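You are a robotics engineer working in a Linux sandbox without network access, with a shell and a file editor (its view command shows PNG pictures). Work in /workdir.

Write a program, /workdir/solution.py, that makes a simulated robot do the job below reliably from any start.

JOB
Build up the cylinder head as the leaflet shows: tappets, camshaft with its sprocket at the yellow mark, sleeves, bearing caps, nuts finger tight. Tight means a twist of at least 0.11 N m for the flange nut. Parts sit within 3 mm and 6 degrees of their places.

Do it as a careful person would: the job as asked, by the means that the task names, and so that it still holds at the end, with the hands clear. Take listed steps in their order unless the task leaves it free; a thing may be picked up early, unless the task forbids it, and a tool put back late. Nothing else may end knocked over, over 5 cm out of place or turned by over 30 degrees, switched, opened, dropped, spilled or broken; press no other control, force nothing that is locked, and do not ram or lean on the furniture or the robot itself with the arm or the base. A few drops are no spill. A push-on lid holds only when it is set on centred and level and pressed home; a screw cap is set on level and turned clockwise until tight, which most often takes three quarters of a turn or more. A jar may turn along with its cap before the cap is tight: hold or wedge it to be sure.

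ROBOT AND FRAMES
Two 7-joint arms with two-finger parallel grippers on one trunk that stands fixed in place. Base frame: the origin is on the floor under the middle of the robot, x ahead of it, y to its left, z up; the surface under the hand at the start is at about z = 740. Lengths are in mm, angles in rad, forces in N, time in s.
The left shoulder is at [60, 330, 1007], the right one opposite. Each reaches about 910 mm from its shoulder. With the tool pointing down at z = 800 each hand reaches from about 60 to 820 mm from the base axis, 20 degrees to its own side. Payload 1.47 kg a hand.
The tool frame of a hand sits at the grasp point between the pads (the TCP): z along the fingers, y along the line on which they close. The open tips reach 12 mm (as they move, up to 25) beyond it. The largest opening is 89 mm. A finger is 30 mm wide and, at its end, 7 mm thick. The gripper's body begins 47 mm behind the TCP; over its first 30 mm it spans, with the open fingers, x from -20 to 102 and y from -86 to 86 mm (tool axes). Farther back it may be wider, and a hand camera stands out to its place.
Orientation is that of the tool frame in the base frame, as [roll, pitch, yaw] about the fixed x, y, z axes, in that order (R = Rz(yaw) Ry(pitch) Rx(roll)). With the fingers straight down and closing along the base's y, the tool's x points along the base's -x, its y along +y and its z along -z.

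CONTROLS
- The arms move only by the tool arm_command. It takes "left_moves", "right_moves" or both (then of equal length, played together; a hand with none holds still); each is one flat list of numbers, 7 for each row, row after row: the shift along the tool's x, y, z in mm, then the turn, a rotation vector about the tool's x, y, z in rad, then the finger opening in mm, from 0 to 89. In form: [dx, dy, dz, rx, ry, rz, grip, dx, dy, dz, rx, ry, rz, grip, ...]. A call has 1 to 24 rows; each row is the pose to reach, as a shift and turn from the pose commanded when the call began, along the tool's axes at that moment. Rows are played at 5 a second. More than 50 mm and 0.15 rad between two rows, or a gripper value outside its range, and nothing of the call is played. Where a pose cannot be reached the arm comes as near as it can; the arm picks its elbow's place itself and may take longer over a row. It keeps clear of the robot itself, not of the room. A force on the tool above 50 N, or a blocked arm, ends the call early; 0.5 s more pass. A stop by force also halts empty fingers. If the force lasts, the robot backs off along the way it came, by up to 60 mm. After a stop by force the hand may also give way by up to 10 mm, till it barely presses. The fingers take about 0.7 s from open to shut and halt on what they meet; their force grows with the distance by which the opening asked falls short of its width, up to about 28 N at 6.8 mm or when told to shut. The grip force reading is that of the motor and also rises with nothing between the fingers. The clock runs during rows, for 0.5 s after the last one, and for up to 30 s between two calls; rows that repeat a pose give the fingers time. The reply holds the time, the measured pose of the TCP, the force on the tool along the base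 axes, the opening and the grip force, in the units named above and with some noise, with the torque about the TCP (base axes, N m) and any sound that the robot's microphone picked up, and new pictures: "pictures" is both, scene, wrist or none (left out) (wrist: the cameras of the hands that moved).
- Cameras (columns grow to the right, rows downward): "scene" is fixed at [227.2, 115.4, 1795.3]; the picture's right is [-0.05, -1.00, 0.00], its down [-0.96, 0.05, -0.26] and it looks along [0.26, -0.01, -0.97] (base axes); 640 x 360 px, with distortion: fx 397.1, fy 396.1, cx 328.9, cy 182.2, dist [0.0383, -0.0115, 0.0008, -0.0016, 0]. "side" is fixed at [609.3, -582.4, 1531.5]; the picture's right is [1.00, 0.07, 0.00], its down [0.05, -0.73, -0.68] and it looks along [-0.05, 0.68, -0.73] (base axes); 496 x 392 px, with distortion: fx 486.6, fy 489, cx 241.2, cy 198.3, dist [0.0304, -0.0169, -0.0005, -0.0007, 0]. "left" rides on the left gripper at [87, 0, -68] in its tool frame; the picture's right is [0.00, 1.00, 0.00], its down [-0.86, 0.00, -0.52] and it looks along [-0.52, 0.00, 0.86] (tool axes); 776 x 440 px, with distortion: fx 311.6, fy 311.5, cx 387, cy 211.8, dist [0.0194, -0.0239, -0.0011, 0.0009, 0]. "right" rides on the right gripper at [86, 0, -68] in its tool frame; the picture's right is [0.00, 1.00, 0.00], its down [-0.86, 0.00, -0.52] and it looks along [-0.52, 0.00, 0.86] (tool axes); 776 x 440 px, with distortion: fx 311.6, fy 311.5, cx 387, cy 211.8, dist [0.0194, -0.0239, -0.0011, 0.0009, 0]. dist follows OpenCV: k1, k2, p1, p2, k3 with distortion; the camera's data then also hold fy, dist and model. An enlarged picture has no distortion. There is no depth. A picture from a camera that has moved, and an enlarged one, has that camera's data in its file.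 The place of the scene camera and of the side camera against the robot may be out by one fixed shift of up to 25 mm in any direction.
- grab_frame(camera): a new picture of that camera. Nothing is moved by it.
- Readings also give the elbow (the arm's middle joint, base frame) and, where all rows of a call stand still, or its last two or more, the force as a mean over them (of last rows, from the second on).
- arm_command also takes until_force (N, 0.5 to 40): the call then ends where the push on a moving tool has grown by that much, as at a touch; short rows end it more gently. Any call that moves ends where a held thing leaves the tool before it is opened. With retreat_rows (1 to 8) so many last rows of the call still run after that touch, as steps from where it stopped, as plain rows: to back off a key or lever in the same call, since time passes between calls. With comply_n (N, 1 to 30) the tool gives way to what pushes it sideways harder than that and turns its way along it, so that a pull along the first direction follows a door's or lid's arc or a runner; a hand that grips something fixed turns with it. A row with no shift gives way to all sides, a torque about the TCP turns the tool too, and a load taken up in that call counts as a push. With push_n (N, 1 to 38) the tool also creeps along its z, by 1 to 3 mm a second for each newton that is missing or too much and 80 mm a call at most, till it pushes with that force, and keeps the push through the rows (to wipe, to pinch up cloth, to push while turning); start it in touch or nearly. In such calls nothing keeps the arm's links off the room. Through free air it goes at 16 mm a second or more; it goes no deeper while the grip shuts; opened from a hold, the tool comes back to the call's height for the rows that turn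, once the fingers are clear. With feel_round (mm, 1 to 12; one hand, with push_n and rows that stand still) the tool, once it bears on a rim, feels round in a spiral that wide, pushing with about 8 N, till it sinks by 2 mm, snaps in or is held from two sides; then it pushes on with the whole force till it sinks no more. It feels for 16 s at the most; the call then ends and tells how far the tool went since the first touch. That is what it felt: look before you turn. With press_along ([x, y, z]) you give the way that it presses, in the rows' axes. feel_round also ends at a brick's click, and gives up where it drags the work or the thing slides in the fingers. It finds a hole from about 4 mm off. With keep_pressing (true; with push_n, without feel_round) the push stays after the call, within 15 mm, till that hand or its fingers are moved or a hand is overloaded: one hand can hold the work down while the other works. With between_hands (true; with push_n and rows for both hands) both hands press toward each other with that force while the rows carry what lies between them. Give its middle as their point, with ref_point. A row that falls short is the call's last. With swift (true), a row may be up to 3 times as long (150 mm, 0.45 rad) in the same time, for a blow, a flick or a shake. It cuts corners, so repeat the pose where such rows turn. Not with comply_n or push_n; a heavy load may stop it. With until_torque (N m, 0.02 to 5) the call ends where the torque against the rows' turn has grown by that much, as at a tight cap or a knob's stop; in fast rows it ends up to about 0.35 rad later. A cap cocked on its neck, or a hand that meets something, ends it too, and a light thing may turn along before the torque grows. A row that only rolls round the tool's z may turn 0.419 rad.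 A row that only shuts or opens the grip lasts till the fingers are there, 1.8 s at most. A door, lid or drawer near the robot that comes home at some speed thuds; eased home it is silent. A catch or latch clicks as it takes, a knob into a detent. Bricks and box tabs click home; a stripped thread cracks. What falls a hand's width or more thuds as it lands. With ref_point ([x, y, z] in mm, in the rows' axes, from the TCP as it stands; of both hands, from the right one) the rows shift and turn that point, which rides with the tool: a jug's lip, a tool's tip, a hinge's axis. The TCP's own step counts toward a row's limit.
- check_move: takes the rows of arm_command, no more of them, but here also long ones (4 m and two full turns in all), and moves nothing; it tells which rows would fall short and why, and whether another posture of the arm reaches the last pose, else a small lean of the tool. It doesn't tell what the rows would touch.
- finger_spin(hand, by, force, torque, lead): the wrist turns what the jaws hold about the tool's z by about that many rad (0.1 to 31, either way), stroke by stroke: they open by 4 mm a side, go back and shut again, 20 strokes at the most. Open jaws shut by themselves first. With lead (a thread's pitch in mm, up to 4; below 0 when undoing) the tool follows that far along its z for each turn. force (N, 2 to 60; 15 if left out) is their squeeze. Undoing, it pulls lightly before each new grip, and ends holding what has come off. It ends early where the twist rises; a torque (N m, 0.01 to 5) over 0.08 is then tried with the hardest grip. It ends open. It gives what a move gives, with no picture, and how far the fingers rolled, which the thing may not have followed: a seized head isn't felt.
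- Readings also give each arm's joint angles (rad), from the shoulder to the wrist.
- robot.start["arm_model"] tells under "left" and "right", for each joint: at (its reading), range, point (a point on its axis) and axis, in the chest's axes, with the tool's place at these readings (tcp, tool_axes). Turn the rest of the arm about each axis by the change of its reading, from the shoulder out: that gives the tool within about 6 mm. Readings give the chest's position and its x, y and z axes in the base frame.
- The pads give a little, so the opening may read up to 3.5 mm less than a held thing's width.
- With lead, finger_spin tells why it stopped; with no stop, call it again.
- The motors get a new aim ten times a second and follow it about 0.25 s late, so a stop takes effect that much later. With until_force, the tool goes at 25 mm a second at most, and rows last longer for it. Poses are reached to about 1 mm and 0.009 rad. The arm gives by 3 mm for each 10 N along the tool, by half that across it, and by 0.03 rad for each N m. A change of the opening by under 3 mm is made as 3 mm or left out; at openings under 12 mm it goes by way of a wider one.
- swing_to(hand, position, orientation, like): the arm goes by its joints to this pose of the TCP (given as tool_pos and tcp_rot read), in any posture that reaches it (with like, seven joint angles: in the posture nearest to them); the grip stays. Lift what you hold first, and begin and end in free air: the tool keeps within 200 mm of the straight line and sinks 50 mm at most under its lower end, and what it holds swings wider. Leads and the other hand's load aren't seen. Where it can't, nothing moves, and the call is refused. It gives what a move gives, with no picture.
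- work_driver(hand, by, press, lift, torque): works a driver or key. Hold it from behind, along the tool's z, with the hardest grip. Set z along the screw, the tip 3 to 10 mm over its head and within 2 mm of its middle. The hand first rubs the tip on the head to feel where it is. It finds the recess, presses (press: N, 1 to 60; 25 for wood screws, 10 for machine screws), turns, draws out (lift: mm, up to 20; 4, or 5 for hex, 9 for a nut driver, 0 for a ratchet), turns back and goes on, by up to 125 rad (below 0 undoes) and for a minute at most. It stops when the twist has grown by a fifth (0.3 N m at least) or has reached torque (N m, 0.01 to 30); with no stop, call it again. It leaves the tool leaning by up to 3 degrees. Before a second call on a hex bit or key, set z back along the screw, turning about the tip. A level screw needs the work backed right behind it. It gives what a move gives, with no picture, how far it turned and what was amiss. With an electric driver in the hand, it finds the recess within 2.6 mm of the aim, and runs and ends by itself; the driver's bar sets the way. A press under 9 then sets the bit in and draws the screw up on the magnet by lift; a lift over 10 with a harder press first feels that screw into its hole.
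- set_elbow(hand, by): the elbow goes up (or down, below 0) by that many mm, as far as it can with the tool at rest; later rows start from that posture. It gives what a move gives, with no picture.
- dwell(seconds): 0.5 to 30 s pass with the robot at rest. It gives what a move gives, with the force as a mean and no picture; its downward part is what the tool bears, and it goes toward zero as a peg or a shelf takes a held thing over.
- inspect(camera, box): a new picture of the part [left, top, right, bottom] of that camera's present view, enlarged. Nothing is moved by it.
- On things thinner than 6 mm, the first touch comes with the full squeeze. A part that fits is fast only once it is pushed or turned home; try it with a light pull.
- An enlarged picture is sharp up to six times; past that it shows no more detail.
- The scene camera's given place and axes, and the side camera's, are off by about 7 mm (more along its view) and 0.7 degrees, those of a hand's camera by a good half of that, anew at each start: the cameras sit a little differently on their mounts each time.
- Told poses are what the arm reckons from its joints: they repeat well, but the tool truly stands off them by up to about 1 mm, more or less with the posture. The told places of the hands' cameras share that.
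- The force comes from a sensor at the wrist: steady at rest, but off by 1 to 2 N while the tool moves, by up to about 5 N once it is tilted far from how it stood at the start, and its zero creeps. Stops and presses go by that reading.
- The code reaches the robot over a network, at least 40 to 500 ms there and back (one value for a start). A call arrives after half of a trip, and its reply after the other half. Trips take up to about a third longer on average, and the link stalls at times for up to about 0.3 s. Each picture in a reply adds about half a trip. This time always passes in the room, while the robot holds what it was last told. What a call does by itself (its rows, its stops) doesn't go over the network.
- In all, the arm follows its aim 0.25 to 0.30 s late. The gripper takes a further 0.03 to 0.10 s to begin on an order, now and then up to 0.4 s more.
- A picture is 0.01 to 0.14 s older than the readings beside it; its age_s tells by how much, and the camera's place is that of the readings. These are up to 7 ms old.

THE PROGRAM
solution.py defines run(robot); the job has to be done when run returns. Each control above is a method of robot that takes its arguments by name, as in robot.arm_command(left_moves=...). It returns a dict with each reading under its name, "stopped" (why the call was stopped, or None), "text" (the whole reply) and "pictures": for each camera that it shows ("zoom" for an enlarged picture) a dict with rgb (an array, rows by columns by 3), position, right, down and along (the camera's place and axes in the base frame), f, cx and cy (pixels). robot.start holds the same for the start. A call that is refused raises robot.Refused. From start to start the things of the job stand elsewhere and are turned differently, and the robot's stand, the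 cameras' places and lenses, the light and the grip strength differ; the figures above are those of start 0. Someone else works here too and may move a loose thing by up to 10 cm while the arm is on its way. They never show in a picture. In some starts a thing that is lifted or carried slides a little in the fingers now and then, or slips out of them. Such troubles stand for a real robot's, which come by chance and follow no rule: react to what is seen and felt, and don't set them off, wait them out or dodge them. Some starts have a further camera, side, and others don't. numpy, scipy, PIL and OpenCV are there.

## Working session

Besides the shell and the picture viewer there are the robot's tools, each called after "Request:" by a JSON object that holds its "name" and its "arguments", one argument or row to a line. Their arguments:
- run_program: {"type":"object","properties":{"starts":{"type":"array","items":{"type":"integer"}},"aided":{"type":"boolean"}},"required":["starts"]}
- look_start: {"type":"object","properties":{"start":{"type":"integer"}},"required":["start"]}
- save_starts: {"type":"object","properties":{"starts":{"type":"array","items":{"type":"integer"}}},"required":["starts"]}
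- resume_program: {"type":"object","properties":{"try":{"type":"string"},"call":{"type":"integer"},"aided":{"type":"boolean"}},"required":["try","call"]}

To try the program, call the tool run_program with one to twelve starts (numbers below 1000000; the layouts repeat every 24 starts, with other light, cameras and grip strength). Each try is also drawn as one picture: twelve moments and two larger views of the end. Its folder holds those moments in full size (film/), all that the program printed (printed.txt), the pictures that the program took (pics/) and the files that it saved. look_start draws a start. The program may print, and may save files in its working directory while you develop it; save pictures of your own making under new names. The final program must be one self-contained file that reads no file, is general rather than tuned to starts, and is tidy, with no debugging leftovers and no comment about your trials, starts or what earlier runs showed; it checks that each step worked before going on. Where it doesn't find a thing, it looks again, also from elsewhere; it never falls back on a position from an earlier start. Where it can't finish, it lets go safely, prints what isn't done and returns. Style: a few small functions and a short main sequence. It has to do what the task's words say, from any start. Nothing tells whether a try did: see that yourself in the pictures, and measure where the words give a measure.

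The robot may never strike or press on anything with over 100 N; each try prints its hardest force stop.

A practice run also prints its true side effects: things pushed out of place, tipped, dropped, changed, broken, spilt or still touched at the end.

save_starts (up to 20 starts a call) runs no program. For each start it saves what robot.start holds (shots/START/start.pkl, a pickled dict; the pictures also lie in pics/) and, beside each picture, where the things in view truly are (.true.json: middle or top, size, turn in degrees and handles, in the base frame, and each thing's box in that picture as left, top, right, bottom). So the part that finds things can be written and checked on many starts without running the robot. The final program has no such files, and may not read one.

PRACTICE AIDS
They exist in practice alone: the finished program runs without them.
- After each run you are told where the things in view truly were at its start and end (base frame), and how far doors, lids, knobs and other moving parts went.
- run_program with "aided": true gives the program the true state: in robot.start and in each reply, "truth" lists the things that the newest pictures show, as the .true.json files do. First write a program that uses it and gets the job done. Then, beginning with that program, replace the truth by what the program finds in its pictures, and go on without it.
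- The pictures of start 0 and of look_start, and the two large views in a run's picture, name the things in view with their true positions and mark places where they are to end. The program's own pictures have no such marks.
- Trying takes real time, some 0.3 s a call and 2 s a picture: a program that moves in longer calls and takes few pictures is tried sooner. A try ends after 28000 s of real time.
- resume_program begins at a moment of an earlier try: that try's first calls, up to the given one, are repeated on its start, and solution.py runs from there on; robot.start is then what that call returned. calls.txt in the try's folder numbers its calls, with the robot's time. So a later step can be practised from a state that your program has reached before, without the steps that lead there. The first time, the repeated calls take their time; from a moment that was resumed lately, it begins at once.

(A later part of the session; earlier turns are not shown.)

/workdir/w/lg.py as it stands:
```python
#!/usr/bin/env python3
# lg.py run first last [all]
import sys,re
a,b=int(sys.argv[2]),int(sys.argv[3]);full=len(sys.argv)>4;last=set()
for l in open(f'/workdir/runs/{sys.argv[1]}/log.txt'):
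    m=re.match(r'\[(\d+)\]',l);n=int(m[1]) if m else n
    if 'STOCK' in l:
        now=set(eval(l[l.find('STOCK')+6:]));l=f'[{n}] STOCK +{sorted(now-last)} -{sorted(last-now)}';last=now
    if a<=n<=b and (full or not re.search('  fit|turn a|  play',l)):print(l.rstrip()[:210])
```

```bash
cd /workdir && cat src/e_plan.py
```

```text
# ---------------------------------------------------------------- choosing how to hold a part

LEANS = np.radians([-22, -12, 0, 8, 15, 20, 25, 30, 35, 41])
FINELY = np.radians(np.arange(0, 360, 5))
STROKE = np.pi / 3   # a nut is turned on by one flat at a time


@dataclass
class Grasp:
    pose: np.ndarray   # of the tool, in the part's frame
    width: float
    cost: float
    spare: float = 11.0   # how much wider the fingers are on their way down


@dataclass
class Handling:
    """How a kind of part is held, and how it goes onto its seat."""
    grasps: list
    pick_turns: list     # turns about the upright that leave the part the same
    seat_turns: list     # the same for its seat
    entry: float         # height above the seat at which it first meets the head
    drops: list          # heights above the seat at which it may be let go
    presses: list        # ways to set the finger tips on its top


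def pinch(width, height, along, lean, yaw=0.0, cost=0.0):
    """The grasp that has the point `along` the edge of the finger tips at `height` on the part's axis."""
    return Grasp(frame(z=height) @ attitude(yaw, lean) @ frame(-along, 0, -tip_length(width)), width, cost + 12 * abs(lean - 0.15))


def pinches(width, height, along, yaws=(0.0,), cost=0.0):
    """Such grasps at every lean; the more the tool leans, the more `along` counts."""
    return [pinch(width, height, along * np.clip(lean / 0.3, -1, 1), lean, yaw, cost) for yaw in yaws for lean in LEANS]


def tappet_grasps(width):
    return pinches(width, 17, -3) + pinches(width, 18, 8, cost=3) + pinches(width, 17, -9, cost=3) + pinches(width, 21, 8, cost=12)


def nut_grasps():
    """Just above the flange; the more the tool leans, the nearer to the pads' lower corner."""
    return [pinch(13, 4.3 + min(6, 15 - abs(along)) * abs(np.sin(lean)), along, lean)
            for lean, along in zip(LEANS, -13 * np.tanh(LEANS / 0.35))]


def lobe_grasps():
    """Across the lobe that is nearest to the camshaft's balance point, leaning round the shaft."""
    grasps, lobe = [], lobe_outline(0, np.radians(26))[:, :3]
    for yaw, lean in itertools.product((0, np.pi), LEANS):
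        tool = frame(18, roll=lean) @ attitude(yaw)
        across = lobe @ tool[:3, 1]
        width = np.ptp(across)
        grasps.append(Grasp(tool @ frame(0, across.min() + width / 2, 14 - tip_length(width)), width, 12 * abs(lean - 0.15)))
    return grasps


def presses(height, width=0, alongs=(-13,)):
    """With the lowest corner of the shut fingers, or with their edges on both sides of a stud."""
    return [pinch(width, height, along, lean, cost=80 * lean) for lean in LEANS[LEANS >= 0] for along in alongs]


HANDLING = {
    SMALL_TAPPET: Handling(tappet_grasps(28), ALL_ROUND, FINELY, 20, [2, 5, 8, 10], presses(28)),
    LARGE_TAPPET: Handling(tappet_grasps(33), ALL_ROUND, FINELY, 20, [2, 5, 8, 10], presses(28)),
    CAMSHAFT: Handling(lobe_grasps(), [0], [0], 16, [0], []),
    SLEEVE: Handling(pinches(12, 7, -8), ALL_ROUND, ALL_ROUND, 35, [8, 12, 16, 20], presses(16, 9, (-7, 0, 7))),
    CAP: Handling(pinches(19.7, 14.5, 8, (QUARTER, -QUARTER)) + pinches(71.7, 8, -4, (0, np.pi), 15),
                  [0], [0], 30, [0, 2, 3.5], presses(20)),
    NUT: Handling(nut_grasps(), np.arange(6) * STROKE, ALL_ROUND, 8, [0], []),
}


@lru_cache
def gripper_points(shut, wide):
    """Points on the fingers, as they sweep between two openings, and on the rest of the gripper."""
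    fingers = [solid.skin(4.5) for solid in finger_solids(shut)[::4] + finger_solids(wide)]
    return np.vstack(fingers), np.vstack([solid.skin(10.0) for solid in body_solids(wide)])


def outskirts(cell, pose):
    """Where the gripper had better not go: the leaflet, which slopes up behind the work and this pose, and close to the engine."""
    y = apply(inv(cell.head), pose[:3, 3])[1]
    return [block(-900, 900, 0, 500, -500, 0).moved(cell.head @ frame(y=max(90, y + 25), roll=1.0)),
            block(350, 900, -15, 500, 0, 150).moved(cell.head)]


def crowding_near(cell, pose):
    """A function that gives the cost of a tool pose near `pose`: infinite where the gripper would touch."""
    beyond, solids = distance_to(outskirts(cell, pose)), cell.solids()
    close, near = (distance_to(within(reach, pose[:3, 3], solids)) for reach in (75, 150))

    def crowding(tool, shut, wide):
        fingers, body = (apply(tool, points) for points in gripper_points(shut, wide))
        room = close(fingers).min() - 1
        room = min(room, near(body).min() - 4) if room > -0.7 else room
        return np.inf if room <= -0.7 else 15 * np.exp(-room / 2) + 40 * (room < 0) + max(0, -beyond(body).min())

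    return crowding


def strain(hand, tool):
    """A cost for working at this pose and coming down to it from above; infinite out of reach."""
    comfort = min(hand.comfort(tool), hand.comfort(raised(tool, CLEAR - tool[2, 3]))) if tool[2, 2] < -0.45 else -1
    twist = abs(heading(tool) - hand.bearing(tool))
    failures = sum(apart(pose, tool) < 60 and norm((pose - tool)[:3, :3]) < 0.5 for pose in hand.shunned)
    return np.inf if comfort < 0 else 20 * np.exp(-comfort / 15) + twist ** 2 + 60 * (1 + tool[2, 2]) ** 2 + 10 * failures


def cheapest(options, extra):
    """Of (cost, choice) pairs, the one that is cheapest with the slowly computed `extra(choice)` added."""
    best = np.inf, None
    for cost, choice in sorted(options, key=lambda option: option[0]):
        if cost < best[0]:
            more, result = extra(choice)
            if cost + more < best[0]:
                best = cost + more, result
    return best


@dataclass
class Plan:
    hand: Hand
    part: Part
    grasp: Grasp
    start: np.ndarray   # the part's pose, turned so that the grasp fits it
    goal: np.ndarray    # the same where it is to go
    drop: float
    held: np.ndarray = None   # the part's pose in the tool's frame, once it is taken
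    home: np.ndarray = None   # the tool's pose that has the part on its seat, once it is on the way there

    @property
    def on_bench(self):
        return self.goal[2, 3] < BENCH + 40


def plan_move(cell, part, goal, handling):
    """The easiest way to carry the part to the pose `goal` in one grasp, as (cost, plan)."""
    sweep = np.linspace(0, -STROKE, 4) if part.shape is NUT and goal[2, 3] > BENCH + 40 else [0]
    here, there = (crowding_near(cell.without(part), pose) for pose in (part.pose, goal))

    def picking(hand, grasp):
        starts = [part.pose @ frame(yaw=turn) for turn in handling.pick_turns]
        return cheapest([(strain(hand, start @ grasp.pose), start) for start in starts],
                        lambda start: (here(start @ grasp.pose, grasp.width + 1, grasp.width + grasp.spare), start))

    def letting_go(grasp, seat):
        return cheapest([(drop / 2, drop) for drop in handling.drops], lambda drop: (max(
            there(raised(spun(seat, turn), drop) @ grasp.pose, grasp.width + 1, grasp.width + 7) for turn in sweep), (seat, drop)))

    def placing(hand, grasp):
        seats = [spun(goal, turn, part.shape.middle(goal)) for turn in handling.seat_turns]
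        return cheapest([(max(strain(hand, spun(seat, turn) @ grasp.pose) for turn in sweep), seat) for seat in seats],
                        lambda seat: letting_go(grasp, seat))

    def carrying(choice):
        first, start = picking(*choice)
        second, end = placing(*choice) if start is not None else (np.inf, None)
        return first + second, end and Plan(choice[0], part, choice[1], start, *end)

    return cheapest([(grasp.cost, (hand, grasp)) for hand in cell.hands for grasp in handling.grasps], carrying)


def free_places(cell, part):
    """A roomy place before each end of the head. They lie between places where parts stood, and so on the bench."""
    places = np.array([[*(a.pose + b.pose)[:2, 3] / 2, BENCH] for a, b in itertools.combinations(cell.found, 2)])
    x, y, _ = apply(inv(cell.head), places).T
    costs = 0.1 * abs(x) + 0.4 * abs(y + 170) - np.minimum(distance_to(cell.without(part).solids())(places + [0, 0, 10]), 70)
    return [places[np.argmin(costs + 1000 * (x * side < 0))] for side in (-1, 1)]


def plan_stopover(cell, part, goal):
    """The easiest first leg by way of a free place on the bench, where the part can be taken anew, as (cost, plan)."""
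    handling = HANDLING[part.shape]
    turns = (0, -1, 1) if part.shape is CAP else (0,)
    stops = [frame(*place, heading(goal) + turn) for place in free_places(cell, part) for turn in turns]
    return cheapest([(plan_move(cell.without(part), Part(part.shape, stop), goal, handling)[0], stop) for stop in stops],
                    lambda stop: plan_move(cell, part, stop, replace(handling, drops=[0])))


@lru_cache
def all_grasps(shape, spare=11.0, slants=(0, QUARTER)):
    """From all sides, closing across the part, along its axis or at slants between; a nut is taken by its flange."""
    bites = [(0, 10), (-8, 7), (8, 7), (-9.5, 5.5), (9.5, 5.5), (0, 4.5), (-11, 4), (11, 4), (0, 1.5),
             (-16, 4), (16, 4), (0, -3)]   # the last three need flat ends
    grasps = []
    for axes in [frame(roll=slant) for slant in slants] + [frame(yaw=QUARTER)] * (shape is CAP):
        across, ends = shape.edges[:, :3] @ axes[:3, 1], axes[2, 1] > 0.99
        middle = frame(z=1.5 if shape is NUT and axes[2, 1] == 0 else shape.face / 2) @ axes
        for lean, yaw in itertools.product(np.radians(range(-3, 357, 15)), (0, np.pi)):
            for rank, (along, depth) in enumerate(bites if ends else bites[:-3]):
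                pose = middle @ attitude(yaw, lean) @ frame(-along, 0, depth - tip_length(np.ptp(across)))
                grasps.append(Grasp(pose, np.ptp(across), 3.0 * rank, spare))
    return grasps


def plan_laying(cell, part, grasps, goals, turns=ALL_ROUND[::2], drops=(0, 4, 8, 12)):
    """The easiest way to lay the part down at one of the (cost, pose) goals, as (cost, plan)."""
    spins = [0] if part.shape is CAP else np.arctan2(part.pose[2, 1], part.pose[2, 0]) + ALL_ROUND[::2]
    return cheapest([(cost + apart(goal, part.pose) / 20, goal) for cost, goal in goals], lambda goal: plan_move(
        cell, part, goal, Handling([grasp for grasp in grasps if (goal @ grasp.pose)[2, 2] < -0.5], spins, turns, 0, drops, [])))


def plan_standing(cell, part, places):
    """The same for setting it down so nearly upright that it rocks onto its foot. A sleeve stands on either end."""
    tilt, ends = 0.65 if part.shape is NUT else 0.4, (0, np.pi) if part.shape is SLEEVE else (0,)
    goals = [(8 * abs(way), part.shape.laid(frame(pitch=end + way * tilt), place))
             for way, end, place in itertools.product((0, 1, -1), ends, places)]
    grasps = all_grasps(part.shape, slants=(0,)) + (HANDLING[part.shape].grasps if part.upright else [])
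    return plan_laying(cell, part, grasps, goals, drops=(0, 3, 6))


def plan_sidelong(cell, part, places):
    """The same for laying it on its side where it can be stood up next."""
    shape, goals = part.shape, []
    for place, turn, way in itertools.product(places, ALL_ROUND[::6], (1, -1) if shape is CAP else (1,)):
        level, steep = (shape.laid(frame(yaw=turn, pitch=way * tilt), place) for tilt in (1.8 if shape is NUT else QUARTER, 1.95))
        cost, _ = plan_standing(cell.without(part), Part(shape, level), [place])
        goals += [(cost, level), (cost + 8, steep)]
    return plan_laying(cell, part, all_grasps(shape), goals, [0])


def plan_righting(cell, part):
    """Stand a fallen or hemmed-in part up on a free place, else lay it there on its side, else bring it there as it lies."""
    places = free_places(cell, part)
    cramped = all_grasps(part.shape, 5.0, tuple(np.radians(range(-72, 91, 18))))
    return (plan_standing(cell, part, places)[1] or plan_sidelong(cell, part, places)[1]
            or plan_laying(cell, part, cramped, [(0, part.shape.laid(part.pose, place)) for place in places])[1])


def plan_clearing(cell, goal):
    """Move away a part that would be hard to get at under or behind the camshaft's sprocket."""
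    overhang, later = distance_to(CAMSHAFT.placed(goal)), copy(cell)
    later.mounted = SEATS
    for part in (part for part in cell.loose if part.shape is not CAMSHAFT):
        room = overhang(np.array([[*part.middle[:2], goal[2, 3]]]))[0]
        if room < 60 or room < 160 and plan_move(later, part, part.pose, HANDLING[part.shape])[0] > 80:
            plan = plan_stopover(cell, part, part.pose)[1]
            if plan and apart(plan.goal, part.pose) > 60:
                return plan


def choose(cell, seat):
    """The next move that brings a part to this seat or nearer to it."""
    search_for(cell, seat.shape)
    goal, parts = cell.head @ seat.pose, [part for part in cell.loose if part.shape is seat.shape]
    strays = [part for part in parts if not part.upright or part.pose[2, 3] > BENCH + 40]
    plan = plan_righting(cell, strays[0]) if strays else plan_clearing(cell, goal) if seat.shape is CAMSHAFT else None
    parts = [part for part in parts if part.upright]
    if parts and not plan:
        cost, plan = cheapest([(apart(part.pose, goal) / 50, part) for part in parts],
                              lambda part: plan_move(cell, part, goal, HANDLING[seat.shape]))
        if cost > 60 and seat.shape is not CAMSHAFT:
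            _, plan = cheapest([(cost, None)] + [(15, part) for part in parts],
                               lambda part: plan_stopover(cell, part, goal) if part else (0, plan))
            plan = plan or plan_righting(cell, parts[0])
    if not plan:
        raise Trouble(f"no {seat.shape.name} was found where it can be taken")
    return plan


def plan_way(cell, plan, goal):
    """The straight way to the tool pose `goal`, rising no more than the held part and the gripper need to pass."""
    width, start = plan.grasp.width, plan.hand.aim
    points = np.vstack([*gripper_points(width, width), *(solid.skin(6.0) for solid in plan.part.shape.placed(plan.held))])
    room = distance_to(cell.solids() + outskirts(cell, plan.start) + [post(3000, 0, BENCH + 28)])
    way, height = [], min(start[2, 3], goal[2, 3])
    for pose in [start] + line(start, goal, 14.0):
        while height < CRUISE and room(apply(raised(pose, height - pose[2, 3]), points)).min() < 8:
            height += 4
        way[-1:] = [raised(step, height - step[2, 3]) for step in way[-1:] + [pose]]
    return way


def plan_press(cell, seat):
    """The easiest way to set the finger tips on the seated part: a hand, and a grasp in the head's frame."""
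    crowding = crowding_near(cell, cell.head @ seat.pose)
    grasps = [Grasp(seat.pose @ frame(yaw=turn) @ press.pose, press.width, press.cost)
              for press in HANDLING[seat.shape].presses for turn in ALL_ROUND]
    options = [(grasp.cost + strain(hand, cell.head @ grasp.pose), (hand, grasp)) for hand in cell.hands for grasp in grasps]
    choice = cheapest(options, lambda c: (crowding(cell.head @ c[1].pose, c[1].width * 1.4, c[1].width * 2), c))[1]
    if not choice:
        raise Trouble(f"the {seat.shape.name} cannot be pressed home")
    return choice
```

```bash
cd /workdir && cat src/f_work.py src/g_main.py
```

```text
# ---------------------------------------------------------------- picking and placing

PINCHED = np.array([2, 1, 0.1, 0.005, 0.03, 0.01])    # how far a part can be from where the fingers took it, in tool axes
SLID = np.array([6, 1, 6, 0.005, 0.15, 0.01])         # the same once it has slid between the pads
ON_BENCH = np.array([2, 2, 1, 0.001, 0.001, 0.004])   # how far the head can be from where an arm reckons it
SEATED = np.array([0.25, 0.25, 5, 0.01, 0.01, 0.03])


def look_at(hand, shape, pose):
    size = norm(np.ptp(shape.edges[:, :3], axis=0))
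    return hand.look(shape.middle(pose), min(250, 40 + 1.5 * size))


def holds(plan):
    return plan.hand.grip == 0 and -4 < plan.hand.gap - plan.grasp.width < 1.5


def see_loose(cell, plan):
    """The part's exact pose, seen from just above it. One that was seen from two sides after a fall may be hidden now."""
    hand, part, known = plan.hand, plan.part, list(cell.loose)
    take_stock(hand, cell, Overhead(hand.look(), part.middle, 120))
    if cell.loose != known:
        raise Trouble("a part has been moved")
    cell.loose.remove(part)
    view = look_at(hand, part.shape, part.pose)
    pose, score = locate(view, part.shape, part.pose, 8, blockers=within(120, part.middle, cell.solids()))[0]
    if score > 0.38 and norm(to_twist(inv(part.pose) @ pose)[3:]) < 0.3:
        return pose @ inv(part.pose) @ plan.start
    if part in cell.found:
        raise Trouble(f"the {part.shape.name} is no longer where it was")
    return plan.start


def reach_down(plan, height, step):
    if plan.hand.feel(raised(plan.start @ plan.grasp.pose, height), step=step):
        raise Trouble(f"the hand met something above the {plan.part.shape.name}")


def pick(cell, plan):
    """Take the part and lift it."""
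    hand, grasp, tool = plan.hand, plan.grasp, plan.start @ plan.grasp.pose
    hand.grip = grasp.width + grasp.spare
    hand.travel(raised(tool, max(45, CLEAR - tool[2, 3])))
    reach_down(plan, 40, 5.0)
    plan.start = see_loose(cell, plan)
    reach_down(plan, 25, 5.0)
    hand.settle(hand.aim)
    reach_down(plan, 0, 2.5)
    hand.set_grip(0)
    if hand.gap > 8 and plan.on_bench:   # a part that is only laid aside may turn in the closing fingers
        plan.grasp = replace(grasp, width=hand.gap)
    if not holds(plan):
        raise Trouble(f"the fingers missed the {plan.part.shape.name}")
    plan.held = inv(hand.pose) @ plan.start
    hand.move(raised(hand.aim, 20), step=7.0)


def carry(cell, plan, goal):
    """Bring the tool to this pose, keeping the held part low where the arm can."""
    hand, way = plan.hand, plan_way(cell, plan, goal)
    if all(hand.comfort(step) > -2 for step in way):
        hand.move(*way, goal, step=20.0)
    else:
        hand.travel(goal, 20.0)


def see_held(plan):
    """Measure how the part sits in the fingers now."""
    hand, shape = plan.hand, plan.part.shape
    view = look_at(hand, shape, hand.pose @ plan.held)
    guess, pads = hand.pose @ plan.held, hand.pose @ frame(z=20)
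    still, still_score = refine(view, shape, guess, PINCHED, 1.5, axes=pads)
    slid, slid_score = refine(view, shape, refine(view, shape, guess, SLID, 4.0, axes=pads)[0], SLID, 1.0, axes=pads)
    doubt = max(0.1, 0.05 * abs(apart(slid, view.pose) - apart(still, view.pose)))   # a picture tells little about depth
    pose, score = (slid, slid_score) if slid_score > still_score + doubt and apart(slid, still) > 1.5 else (still, still_score)
    if score < (0.25 if shape is NUT else 0.38) or not holds(plan):
        raise Trouble(f"the {shape.name} is not in the fingers as it was taken")
    plan.held = inv(hand.pose) @ pose


def see_head(cell, hand, view, blockers):
    """The head's pose in this picture, which takes out the arm's and the camera's own errors."""
    pose, score = refine(view, HEAD, hand.head, ON_BENCH, 2.0, cell.built(hand.head) + blockers)
    return pose if score > 0.4 else hand.head


def lower(plan):
    """Lower the part onto its seat until it may be let go; tells whether it went that far."""
    hand, release = plan.hand, plan.home[2, 3] + plan.drop
    hand.feel(raised(plan.home, plan.drop))
    if hand.pose[2, 3] > release + 1.5 and holds(plan):
        hand.feel_round()
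    DEBUG("home", (hand.pose - plan.home)[:3, 3], "tool axes", to_twist(inv(plan.home) @ hand.pose)[:3])
    if hand.pose[2, 3] < release - 1.5:
        hand.move(raised(hand.aim, release - hand.aim[2, 3]), step=5.0)
    return hand.pose[2, 3] < release + 1.5 and holds(plan)


def insert(cell, plan):
    """Line the part up over its seat and bring it on."""
    hand, shape = plan.hand, plan.part.shape
    seat, entry = inv(cell.head) @ plan.goal, HANDLING[shape].entry
    plan.home = hand.head @ seat @ inv(plan.held)
    carry(cell, plan, raised(plan.home, entry + 10))
    for _ in range(3):
        see_held(plan)
        head = see_head(cell, hand, hand.look(apply(plan.goal, [0, 0, entry]), 220), shape.placed(hand.pose @ plan.held))
        plan.home = head @ seat @ inv(plan.held)
        hand.settle(raised(plan.home, entry + 3))
        if start_thread(plan) if shape is NUT else lower(plan):
            return
        above = raised(plan.home, entry + 10)
        hand.move(raised(hand.aim, (above - hand.aim)[2, 3]), above, step=7.0)
    raise Trouble(f"the {shape.name} does not go onto its seat")


def let_go(plan):
    plan.hand.set_grip(plan.grasp.width + 7)
    plan.hand.move(raised(plan.hand.aim, 45), step=10.0)


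def take_anew(cell, plan, height):
    """Grip the part again where it stands this high above its seat."""
    cell.clear_for(plan.hand).grip = plan.grasp.width + 9
    plan.hand.travel(raised(plan.home, height + 25))
    plan.hand.feel(raised(plan.home, height))
    plan.hand.set_grip(0)


def set_down(cell, plan):
    """Put the part down at its goal on the bench if it is still held, and open the fingers."""
    try:
        if plan.held is not None and holds(plan):
            tool = plan.goal @ inv(plan.held)
            carry(cell, plan, raised(tool, 25))
            for force in 3.0, 5.0, 7.0:
                if plan.hand.pose[2, 3] > tool[2, 3] + 7:
                    plan.hand.feel(raised(tool, -8), force, 1.5)
    except Trouble:
        if holds(plan):
            raise
    let_go(plan)


def see_seated(cell, seat, likeness=0.45):
    """How far the part stands above its seat, as seen from here or else from either side; infinite if it is not there."""
    hand, shape = cell.at_work, seat.shape
    for side in 0, -120, 120:
        if side:
            hand, poses = vantage(cell, [apply(cell.head, [seat.pose[0, 3] + side, -30, 330])], 0.54)
            hand.travel(poses[0])
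        view = hand.look(apply(hand.head @ seat.pose, [0, 0, shape.face]), 250 if shape is CAMSHAFT else 150)
        head = see_head(cell, hand, view, shape.placed(hand.head @ seat.pose))
        blockers = HEAD.placed(head) + cell.built(head)
        guesses = [head @ seat.pose @ frame(z=z, yaw=turn) for z in (0, 4, 8, 14) for turn in (NUT.turns if shape is NUT else [0])]
        pose, score = max((refine(view, shape, guess, SEATED, 1.5, blockers) for guess in guesses), key=lambda fit: fit[1])
        if score > likeness:
            return (pose - head @ seat.pose)[2, 3]
    return np.inf


def drop_anew(hand, tool, stud):
    """Lift a sleeve that has caught on the lip of its bore, turn it a little and let it fall again."""
    wide, lifted = hand.grip, raised(tool, 10)
    hand.feel(tool)
    hand.set_grip(0)
    hand.move(lifted, max((spun(lifted, turn, stud) for turn in (-0.3, 0.3)), key=hand.comfort), step=3.0)
    hand.set_grip(wide)


def press_home(cell, seat):
    """Press on the part with the finger tips. Gives how far it is then felt or seen to stand above its seat."""
    hand, grasp = plan_press(cell, seat)
    cell.clear_for(hand).grip = 2 * grasp.width
    hand.travel(raised(hand.head @ grasp.pose, 35))
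    view = hand.look(apply(hand.head @ seat.pose, [0, 0, 0]), 220)
    head = see_head(cell, hand, view, seat.shape.placed(hand.head @ seat.pose))
    tool = head @ grasp.pose
    hand.settle(raised(tool, 25))
    hand.feel(raised(tool, 9))
    hand.set_grip(grasp.width)
    hand.feel(raised(tool, -1))
    for force in 22, 28, 33, 38:
        hand.bear_down(force, tool[2, 3] - 3)
        felt = (hand.pose - tool)[2, 3]
        if felt < 0.8 or hand.gap > grasp.width + 1.7:
            break
    DEBUG("PRESSED", felt.round(1), hand.side, np.degrees(angles_of(tool)).round())
    hand.play(line(hand.aim, hand.pose, 6.0))
    hand.set_grip(2 * grasp.width)
    if seat.shape is SLEEVE and felt > 3:
        drop_anew(hand, tool, (head @ seat.pose)[:3, 3])
    hand.move(raised(hand.aim, 40), step=10.0)
    return max(felt, see_seated(cell, seat))


# ---------------------------------------------------------------- turning a nut

PITCH = 1.25
TIGHT = 0.12   # N m beyond what the free thread takes


class Turning:
    """A hand on a nut that is on its stud. Angles count clockwise from where a stroke begins."""

    def __init__(self, plan):
        self.hand, self.grasp = plan.hand, inv(plan.held)
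        self.nut = raised(plan.home @ plan.held, (self.hand.aim - plan.home)[2, 3])
        self.angle = heading(plan.home) - heading(self.hand.aim)

    def path(self, angle, push=0.0):
        angles = np.linspace(self.angle, angle, 2 + int(abs(angle - self.angle) / 0.135))[1:]
        return [raised(self.nut, -push - PITCH * a / (2 * np.pi)) @ frame(yaw=-a) @ self.grasp for a in angles]

    def turn(self, by, push=0.0, **options):
        """Turn on, at most to the end of the stroke; tells whether that was stopped."""
        if self.angle > STROKE - 0.03:
            self.grip_anew()
        stopped = self.hand.play(self.path(min(STROKE, self.angle + by), push), **options)
        self.angle = -heading(inv(self.nut) @ self.hand.aim @ inv(self.grasp))
        DEBUG("turn", "a %.1f" % np.degrees(self.angle), (self.hand.pose @ inv(self.grasp))[:3, 3], self.nut[:3, 3], "tw %.2f" % self.twist(), self.hand.reading("wrist_force"), self.hand.gap, self.hand.reading("finger_force"), stopped)
        return stopped

    def grip_anew(self):
        """Open, go back by one flat and shut again."""
        self.nut = raised(self.nut, -PITCH / 6)
        back = self.path(0.0)
        stopped = self.hand.play([self.hand.aim] + back + back[-1:] * 2, [22.0] * (len(back) + 2) + [0.0])
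        self.angle = 0.0
        if stopped or not 10 < self.hand.gap < 15.5:
            raise Trouble("the fingers lost the nut")

    def twist(self):
        """The torque on the tool about the stud."""
        lever = (self.hand.pose - self.nut)[:3, 3] / 1000
        return self.hand.reading("torque")[2] + np.cross(lever, self.hand.reading("wrist_force"))[2]


def start_thread(plan):
    """Set the nut on its stud and turn it by one flat; tells whether it then holds against a light pull."""
    hand = plan.hand
    if not hand.feel(raised(plan.home, 1), 4.0, 1.5):
        return False
    Turning(plan).turn(STROKE, push=3.0)
    resting = raised(hand.aim, 3.3)
    hand.play([resting] + [raised(resting, 4)] * 3)
    caught = (hand.pose - resting)[2, 3] < 1.5 and holds(plan)
    DEBUG("pull", hand.reading("wrist_force")[2], (hand.pose - resting)[:3, 3])
    if caught:
        hand.play([resting] * 2)
    return caught


def screw_down(plan):
    """Run the started nut down and tighten it; tells whether the twist was reached."""
    hand, turning, free = plan.hand, Turning(plan), [(0.0, 13.0)] * 3
    for _ in range(55):
        snug = turning.turn(STROKE, until_torque=0.15)
        twist, gap = np.median(free, axis=0)
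        free.append((turning.twist(), hand.gap))
        if snug or turning.twist() > twist + 0.08:
            twists = []
            for _ in range(5):
                turning.turn(np.radians(4))
                twists.append(turning.twist() - twist)
            DEBUG("TIGHT?", len(free), np.array(twists), "free", twist, gap, hand.gap)
            if np.mean(twists[2:]) > TIGHT or hand.gap > gap + 0.9:
                return np.mean(twists[2:]) > TIGHT
    return False


def tighten(cell, seat, plan):
    """Screw the nut down; where the fingers lose it, take it anew. Gives how far it then stands above its seat."""
    for _ in range(5):
        try:
            tight = holds(plan) and screw_down(plan)
        except Trouble:
            tight = False
        felt = (plan.hand.pose - plan.home)[2, 3] if tight else np.inf
        let_go(plan)
        seen = see_seated(cell, seat)
        if tight or seen == np.inf:
            return min(felt, seen)
        take_anew(cell, plan, min(seen, HANDLING[NUT].entry))
    raise Trouble("the nut does not get tight")


# ---------------------------------------------------------------- one part from the bench to its seat

def fetch(cell, seat):
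    """Bring a part onto the seat; after a step that failed, look about and begin again."""
    for _ in range(14):
        plan = choose(cell, seat)
        cell.clear_for(plan.hand).park()
        try:
            pick(cell, plan)
            if not plan.on_bench:
                insert(cell, plan)
                return plan
        except Trouble:
            plan.goal = plan.start
            plan.hand.shunned.append(plan.hand.aim)
        slipped = plan.home is not None and not holds(plan) and norm((plan.hand.pose - plan.home)[:2, 3]) < 40
        set_down(cell, plan)
        if slipped and see_seated(cell, seat, 0.58) < HANDLING[seat.shape].entry + 2:
            return plan
        search_for(cell, plan.part.shape, [plan.part.shape.middle(plan.goal)])
    raise Trouble(f"no {seat.shape.name} could be brought onto its seat")


def bring_home(cell, seat, plan):
    """Let the part go and help it down if need be. Gives how far it then stands above its seat."""
    let_go(plan)
    height = np.inf if seat.shape is SLEEVE else see_seated(cell, seat)
    for _ in range(4):
        if 4 < height < 30 and seat.shape is CAP:
            take_anew(cell, plan, height)
            plan.hand.feel_round()
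            let_go(plan)
            height = see_seated(cell, seat)
        if height > 1.8 and HANDLING[seat.shape].presses:
            height = press_home(cell, seat)
    return height


def mount(cell, seat):
    """Fit a part on the seat; where it is then not found there, look for it and begin again."""
    for _ in range(4):
        plan = fetch(cell, seat)
        height = (tighten if seat.shape is NUT else bring_home)(cell, seat, plan)
        if height < np.inf:
            break
        search_for(cell, seat.shape, [seat.shape.middle(plan.goal)])
    if height > 3:
        raise Trouble(f"the {seat.shape.name} is not home")
    cell.mounted.append(seat)

# ---------------------------------------------------------------- the job

def get_ready(cell):
    for hand in cell.hands:
        hand.swing_to_rest()
    cell.head = find_head(cell.hands[1])
    for hand in cell.hands[::-1]:
        calibrate(cell.clear_for(hand), cell.head)
    cell.head = cell.hands[0].head


def withdraw(hand):
    """Put down what is still held, right below, and take the hand away."""
    if hand.gap > hand.grip + 3:
        hand.feel(raised(hand.aim, BENCH + 20 - hand.aim[2, 3]), 4.0)
    hand.set_grip(hand.gap + 7)
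    hand.park()


def run(robot):
    cell = Cell(robot)
    try:
        get_ready(cell)
        survey(cell)
        for seat in SEATS:
            mount(cell, seat)
            if seat.shape is CAMSHAFT:
                survey(cell)
    except Trouble as trouble:
        print(f"Stopped: {trouble}. Not done:", ", ".join(seat.shape.name for seat in SEATS[len(cell.mounted):]))
    for hand in cell.hands:
        try:
            withdraw(hand)
        except Trouble as trouble:
            print(f"The {hand.side} hand is not clear: {trouble}")
```

```bash
cd /workdir && python3 w/lg.py 042_start54 672 702 | cut -c1-220; ls runs/042_start54 | tail -30; cat w/cp.py; cat w/d7.py
```

```text
[672] PICK nut right at [ 554.85 -323.76] [-0. -0. -0.] -> [ 50. -26.] [-0. -0. 52.] drop 0 comfort 39 52 t 3228
[675] STOCK +[] -[('nut', 430, -6)]
[682] TROUBLE in insert the right arm was stopped in row 19 (right hand): the held thing left the tool; the commanded pose is now the measured one
[682] SETDOWN [ 554.19 -322.62  740.  ] hand [ 630.3 -150.7  849.6] 0.0 []
[684] AFTER []
[688] EXAMINE nut [ 554. -323.  746.] -> None 0.00 [] t 3286
[698]     ident nut [ 615. -173.  748.] [ 0.4 -0.1 -0.9] 0.46
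[698]     ident nut [ 629. -165.  749.] [-0.9  0.  -0.5] 0.54
[698]     ident nut [ 627. -158.  767.] [-1.  -0.  -0.1] 0.85
[698]     ident nut [ 626. -134.  760.] [-1. -0.  0.] 0.70
[698]     ident nut [ 627. -170.  749.] [-1. -0.  0.] 0.59
[698]     ident nut [ 627. -142.  760.] [-1. -0.  0.] 0.56
[698]     ident nut [ 630. -147.  744.] [0.9 0.2 0.4] 0.52
[698]     ident nut [ 615. -170.  751.] [0.8 0.1 0.5] 0.45
[698]     ident nut [ 627. -168.  756.] [1. 0. 0.] 0.62
[698]     ident nut [ 627. -157.  756.] [1. 0. 0.] 0.68
[698]     ident nut [ 626. -149.  762.] [ 1.  0. -0.] 0.86
[698]     ident nut [ 628. -174.  749.] [1.  0.1 0.1] 0.56
[698]     ident nut [ 628. -166.  748.] [-1.  -0.1 -0.3] 0.70
[698]     ident nut [ 628. -156.  748.] [-1.  -0.1 -0.3] 0.60
[698]     ident nut [ 614. -172.  748.] [-1.  -0.  -0.2] 0.82
[698]     ident nut [ 627. -150.  759.] [-1.   0.  -0.2] 0.63
[698]     ident nut [ 627. -138.  774.] [ 1.   0.  -0.1] 0.50
[698]     ident nut [ 625. -171.  756.] [ 1.  -0.  -0.2] 0.56
[698]     ident nut [ 626. -150.  781.] [ 1. -0. -0.] 0.59
[698] EXAMINE nut [ 612. -162.  750.] -> (array([ 614. , -171.9,  747.8]), array([-0.97, -0.02, -0.23])) 0.82 [] t 3336
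[698] TROUBLE in choose no nut was found where it can be taken
v0372_see_seated.jpg
v0372_see_seated.pkl
v0378_see_loose.jpg
v0378_see_loose.pkl
v0386_see_held.jpg
v0386_see_held.pkl
v0387_see_head.jpg
v0387_see_head.pkl
v0472_see_head.jpg
v0472_see_head.pkl
v0478_see_loose.jpg
v0478_see_loose.pkl
v0485_see_held.jpg
v0485_see_held.pkl
v0486_see_head.jpg
v0486_see_head.pkl
v0570_see_head.jpg
v0570_see_head.pkl
v0570_see_seated.jpg
v0570_see_seated.pkl
v0576_see_loose.jpg
v0576_see_loose.pkl
v0583_see_held.jpg
v0583_see_held.pkl
v0584_see_head.jpg
v0584_see_head.pkl
v0670_see_head.jpg
v0670_see_head.pkl
v0676_see_loose.jpg
v0676_see_loose.pkl
import sys,os;os.chdir('/workdir')
exec(open('/workdir/w/dd.py').read())
np.set_printoptions(precision=2,suppress=True,linewidth=190)
def unpack(d):
    v=View(dict(d['pic'],rgb=cv2.imdecode(d['png'],1)),d['corr']);v.fingers=[Solid(*s) for s in d['fingers']];v.raw=cv2.imdecode(d['png'],1);return v
def cp(run,n):
    st=pickle.load(open(f'runs/{run}/cp{n:02d}.pkl','rb'));c=cell_of(run,st);c.views={k:unpack(d) for k,d in st['views'].items()};c.call=st['call'];return c
def seen(run):return pickle.load(open(f'runs/{run}/seen.pkl','rb'))
def ang(p):return np.degrees(angles_of(p)).round()
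def desc(pl):return pl and f"{pl.part.shape.name} {pl.hand.side} {pl.start[:2,3].round()} {ang(pl.start@pl.grasp.pose)}>{ang(pl.goal@pl.grasp.pose)} goal {pl.goal[:3,3].round()} d{pl.drop}"
exec(open('w/dd.py').read())
exec(open('w/d6.py').read().split("for n in range")[0].split('\n',1)[1])
if len(sys.argv)>3:
    import inspect,textwrap
    src=open('src/c_hand.py').read();a=src.index('    def comfort');b=src.index('    def within_reach')
    exec(textwrap.dedent(src[a:b]).replace('max(abs(yaw), abs','max(abs(yaw) - 0.6, abs'));Hand.comfort=comfort
for n in range(int(sys.argv[2])):
    s=int(rng.integers(24));c=make(s);shape=[NUT,SLEEVE,SMALL_TAPPET,NUT,LARGE_TAPPET][n%5];k={NUT:11,SLEEVE:7,CAP:9,SMALL_TAPPET:0,LARGE_TAPPET:0}[shape]
    c.mounted=SEATS[:k];c.loose=[p for p in c.loose if p.shape not in [x.shape for x in c.mounted]]
    src=[p for p in c.loose if p.shape is shape][rng.integers(2)];c.loose.remove(src)
    tilt=[frame(roll=1.83) if shape is NUT else frame(pitch=QUARTER),frame(pitch=np.pi),frame()][rng.choice(3,p=[.5,.2,.3])]
    for _ in range(3000):
        x,y=rng.uniform(-170,170),rng.uniform(-110,-60);pt=apply(c.head,[x,y,0]);pose=shape.laid(frame(yaw=rng.random()*7)@tilt,pt)
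        if distance_to(c.solids())(apply(pose,shape.edges[:,:3])+[0,0,.6]).min()>.5:break
    print(s,shape.name[:3],(int(x),int(y)),'z%.0f'%pose[2,2],show(c,Part(shape,pose)),flush=True)
```

```bash
cd /workdir && python3 w/lg.py 042_start46 495 530 | cut -c1-220; echo; python3 w/lg.py 042_start63 520 545 | cut -c1-220
```

```text
[496] TIGHT? 38 [0.16 0.21 0.24 0.16 0.17] free -0.016190525018431476 12.8 14.4
[499] SEATED 1.38
[499] CHECKPOINT 12 call 499 t 2207
[501] PICK nut right at [ 683.37 -299.22] [ -0. -30. -77.] -> [50. 26.] [ -0. -30.  46.] drop 0 comfort 62 44 t 2217
[504] STOCK +[] -[('nut', 533, 7)]
[510] TROUBLE in pick the fingers missed the nut
[510] SETDOWN [ 683.39 -299.46  740.  ] hand [ 683.2 -297.7  773.3] 0.0 []
[512] AFTER []
[516] EXAMINE nut [ 683. -299.  746.] -> None 0.00 [] t 2267
[526]     ident nut [749.  66. 827.] [-1.  0. -0.] 0.47
[526]     ident nut [726.  40. 811.] [-1. -0.  0.] 0.52
[526]     ident nut [725.  47. 801.] [ 1. -0.  0.] 0.48
[526]     ident nut [757.  71. 836.] [ 1.   0.  -0.2] 0.51
[526] EXAMINE nut [743.  62. 808.] -> (array([726. ,  40.1, 810.9]), array([-1.  , -0.02,  0.  ])) 0.52 [] t 2310

[531] TROUBLE in insert the left arm fell short
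[531] SETDOWN [492.77  82.25 740.09] hand [756.3  35.2 912.5] 12.7 []
[536] AFTER []
[540]     ident nut [490.  75. 737.] [ 0.  -0.5 -0.9] 0.46
[540]     ident nut [488.  78. 737.] [-0.4  0.  -0.9] 0.47
[540]     ident nut [489.  78. 746.] [-0. -0.  1.] 0.85
[540]     ident nut [490.  78. 746.] [0. 0. 1.] 0.86
[540]     ident nut [489.  79. 749.] [-0.2  0.3  0.9] 0.47
[540]     ident nut [490.  80. 738.] [ 0.1  0.4 -0.9] 0.45
[540]     ident nut [489.  78. 748.] [-0.2  0.4 -0.9] 0.46
[540]     ident nut [490.  79. 746.] [ 0.  0. -1.] 0.47
[540]     ident nut [490.  78. 737.] [-0.1  0.  -1. ] 0.53
[540] EXAMINE nut [493.  82. 746.] -> (array([489.8,  77.6, 745.8]), array([0., 0., 1.])) 0.86 [] t 2449
[542] PICK nut right at [489.78  77.61] [ -0. -30. -32.] -> [50. 26.] [ -0. -30.  55.] drop 0 comfort 49 32 t 2479
[545] STOCK +[('nut', 489, 77)] -[('nut', 492, 82)]
```

```bash
cd /workdir && python3 w/lg.py 042_start46 501 512 all | cut -c1-260; echo ....; python3 w/lg.py 042_start46 527 570 | grep -v ident| cut -c1-220; echo; python3 w/lg.py 042_start63 512 532 all | cut -c1-260; python3 w/lg.py 042_start63 545 570 | grep -v ident| cut -c1-220;
```

```text
[501] PICK nut right at [ 683.37 -299.22] [ -0. -30. -77.] -> [50. 26.] [ -0. -30.  46.] drop 0 comfort 62 44 t 2217
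[503]   play <genexpr> r 21 err [ 0.75  0.19 -0.3 ] z 813.1 F [ 1.6 -0.8 -0.2] T [ 0.08  0.22 -0.09] gap 23.6
[504] STOCK +[] -[('nut', 533, 7)]
[505]   fit see_loose nut d [ 0.03  0.05  0.    0.    0.   -0.1 ] score 0.92
[505]   fit see_loose nut d [ 0.03 -0.24  0.    0.    0.   -0.05] score 0.91
[506]   play <genexpr> r 4 err [ 0.62 -0.37  0.4 ] z 798.8 F [ 1.5 -1.1 -0.4] T [ 0.1   0.21 -0.08] gap 23.6
[508]   play settle r 2 err [ 0.62 -0.27  0.6 ] z 799.0 F [ 1.4 -1.  -0.4] T [ 0.08  0.2  -0.08] gap 23.6
[509]   play <genexpr> r 11 err [ 0.32 -0.47 -0.2 ] z 773.2 F [ 1.2 -1.1 -0.4] T [ 0.09  0.16 -0.06] gap 23.6
[510] TROUBLE in pick the fingers missed the nut
[510] SETDOWN [ 683.39 -299.46  740.  ] hand [ 683.2 -297.7  773.3] 0.0 []
[512] AFTER []
....
[534] EXAMINE nut [737. -47. 807.] -> None 0.00 [] t 2351
[540] EXAMINE nut [ 689. -388.  750.] -> (array([ 693.3, -395. ,  745.8]), array([ 0., -0.,  1.])) 0.87 [] t 2384
[542] PICK nut right at [ 691.65 -254.21] [ -0. -30.  83.] -> [50. 26.] [ -0. -30.  46.] drop 0 comfort 60 44 t 2405
[545] STOCK +[('nut', 693, -394)] -[('nut', 683, -299)]
[558] pull -7.1 [ 0.02 -0.56 -0.29]
[559] INSERTED joints [ 0.82  0.96 -0.71  1.14  0.31  0.75  0.55]

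[512] PICK nut left at [492.09  82.53] [  0. -26.  88.] -> [50. 26.] [ -0. -25.   5.] drop 0 comfort 44 43 t 2332
[514]   play <genexpr> l 21 err [ 0.14  0.77 -0.43] z 812.9 F [ 0.  -0.5  0. ] T [0.05 0.   0.01] gap 24.5
[515] STOCK +[] -[('nut', 608, -148)]
[516]   fit see_loose nut d [ 0.11  0.05  0.   -0.   -0.    0.53] score 0.76
[516]   fit see_loose nut d [ 0.68 -0.27 -0.   -0.   -0.    0.44] score 0.78
[517]   play <genexpr> l 4 err [-0.05 -0.06 -0.23] z 798.1 F [ 0.2 -0.6  0.1] T [0.06 0.02 0.03] gap 24.5
[519]   play <genexpr> l 11 err [ 0.45  0.14 -0.03] z 773.3 F [ 0.2 -0.5  0.2] T [0.05 0.03 0.02] gap 24.5
[524]   fit see_held nut d [ 1.13  0.5   0.    0.01 -0.67 -0.05] score 0.43
[524]   fit see_held nut d [ 5.99  1.13 -8.98 -0.01  8.59 -0.03] score 0.57
[524]   fit see_held nut d [-3.06 -0.07  2.35 -0.01 -3.14  0.  ] score 0.77
[525]   fit see_head head d [ 0.48  0.35  1.    0.    0.01 -0.01] score 0.76
[527]   play settle l 2 err [0.87 0.15 4.07] z 913.5 F [ 1.7 -1.2  8.4] T [ 0.06 -0.02  0.04] gap 12.7
[529]   play settle l 2 err [0.07 0.05 3.17] z 912.6 F [-0.5  0.4 11.5] T [0.13 0.06 0.03] gap 12.7
[531]   play settle l 2 err [0.17 0.05 3.07] z 912.5 F [-0.7  0.3 14.1] T [0.1  0.09 0.03] gap 12.7
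[531] TROUBLE in insert the left arm fell short
[531] SETDOWN [492.77  82.25 740.09] hand [756.3  35.2 912.5] 12.7 []
[545] STOCK +[('nut', 489, 77)] -[('nut', 492, 82)]
[560] pull -6.2 [ 0.47 -0.38 -0.69]
[561] INSERTED joints [-2.1  -1.17  2.09  0.98  0.75  0.9   0.4 ]
```

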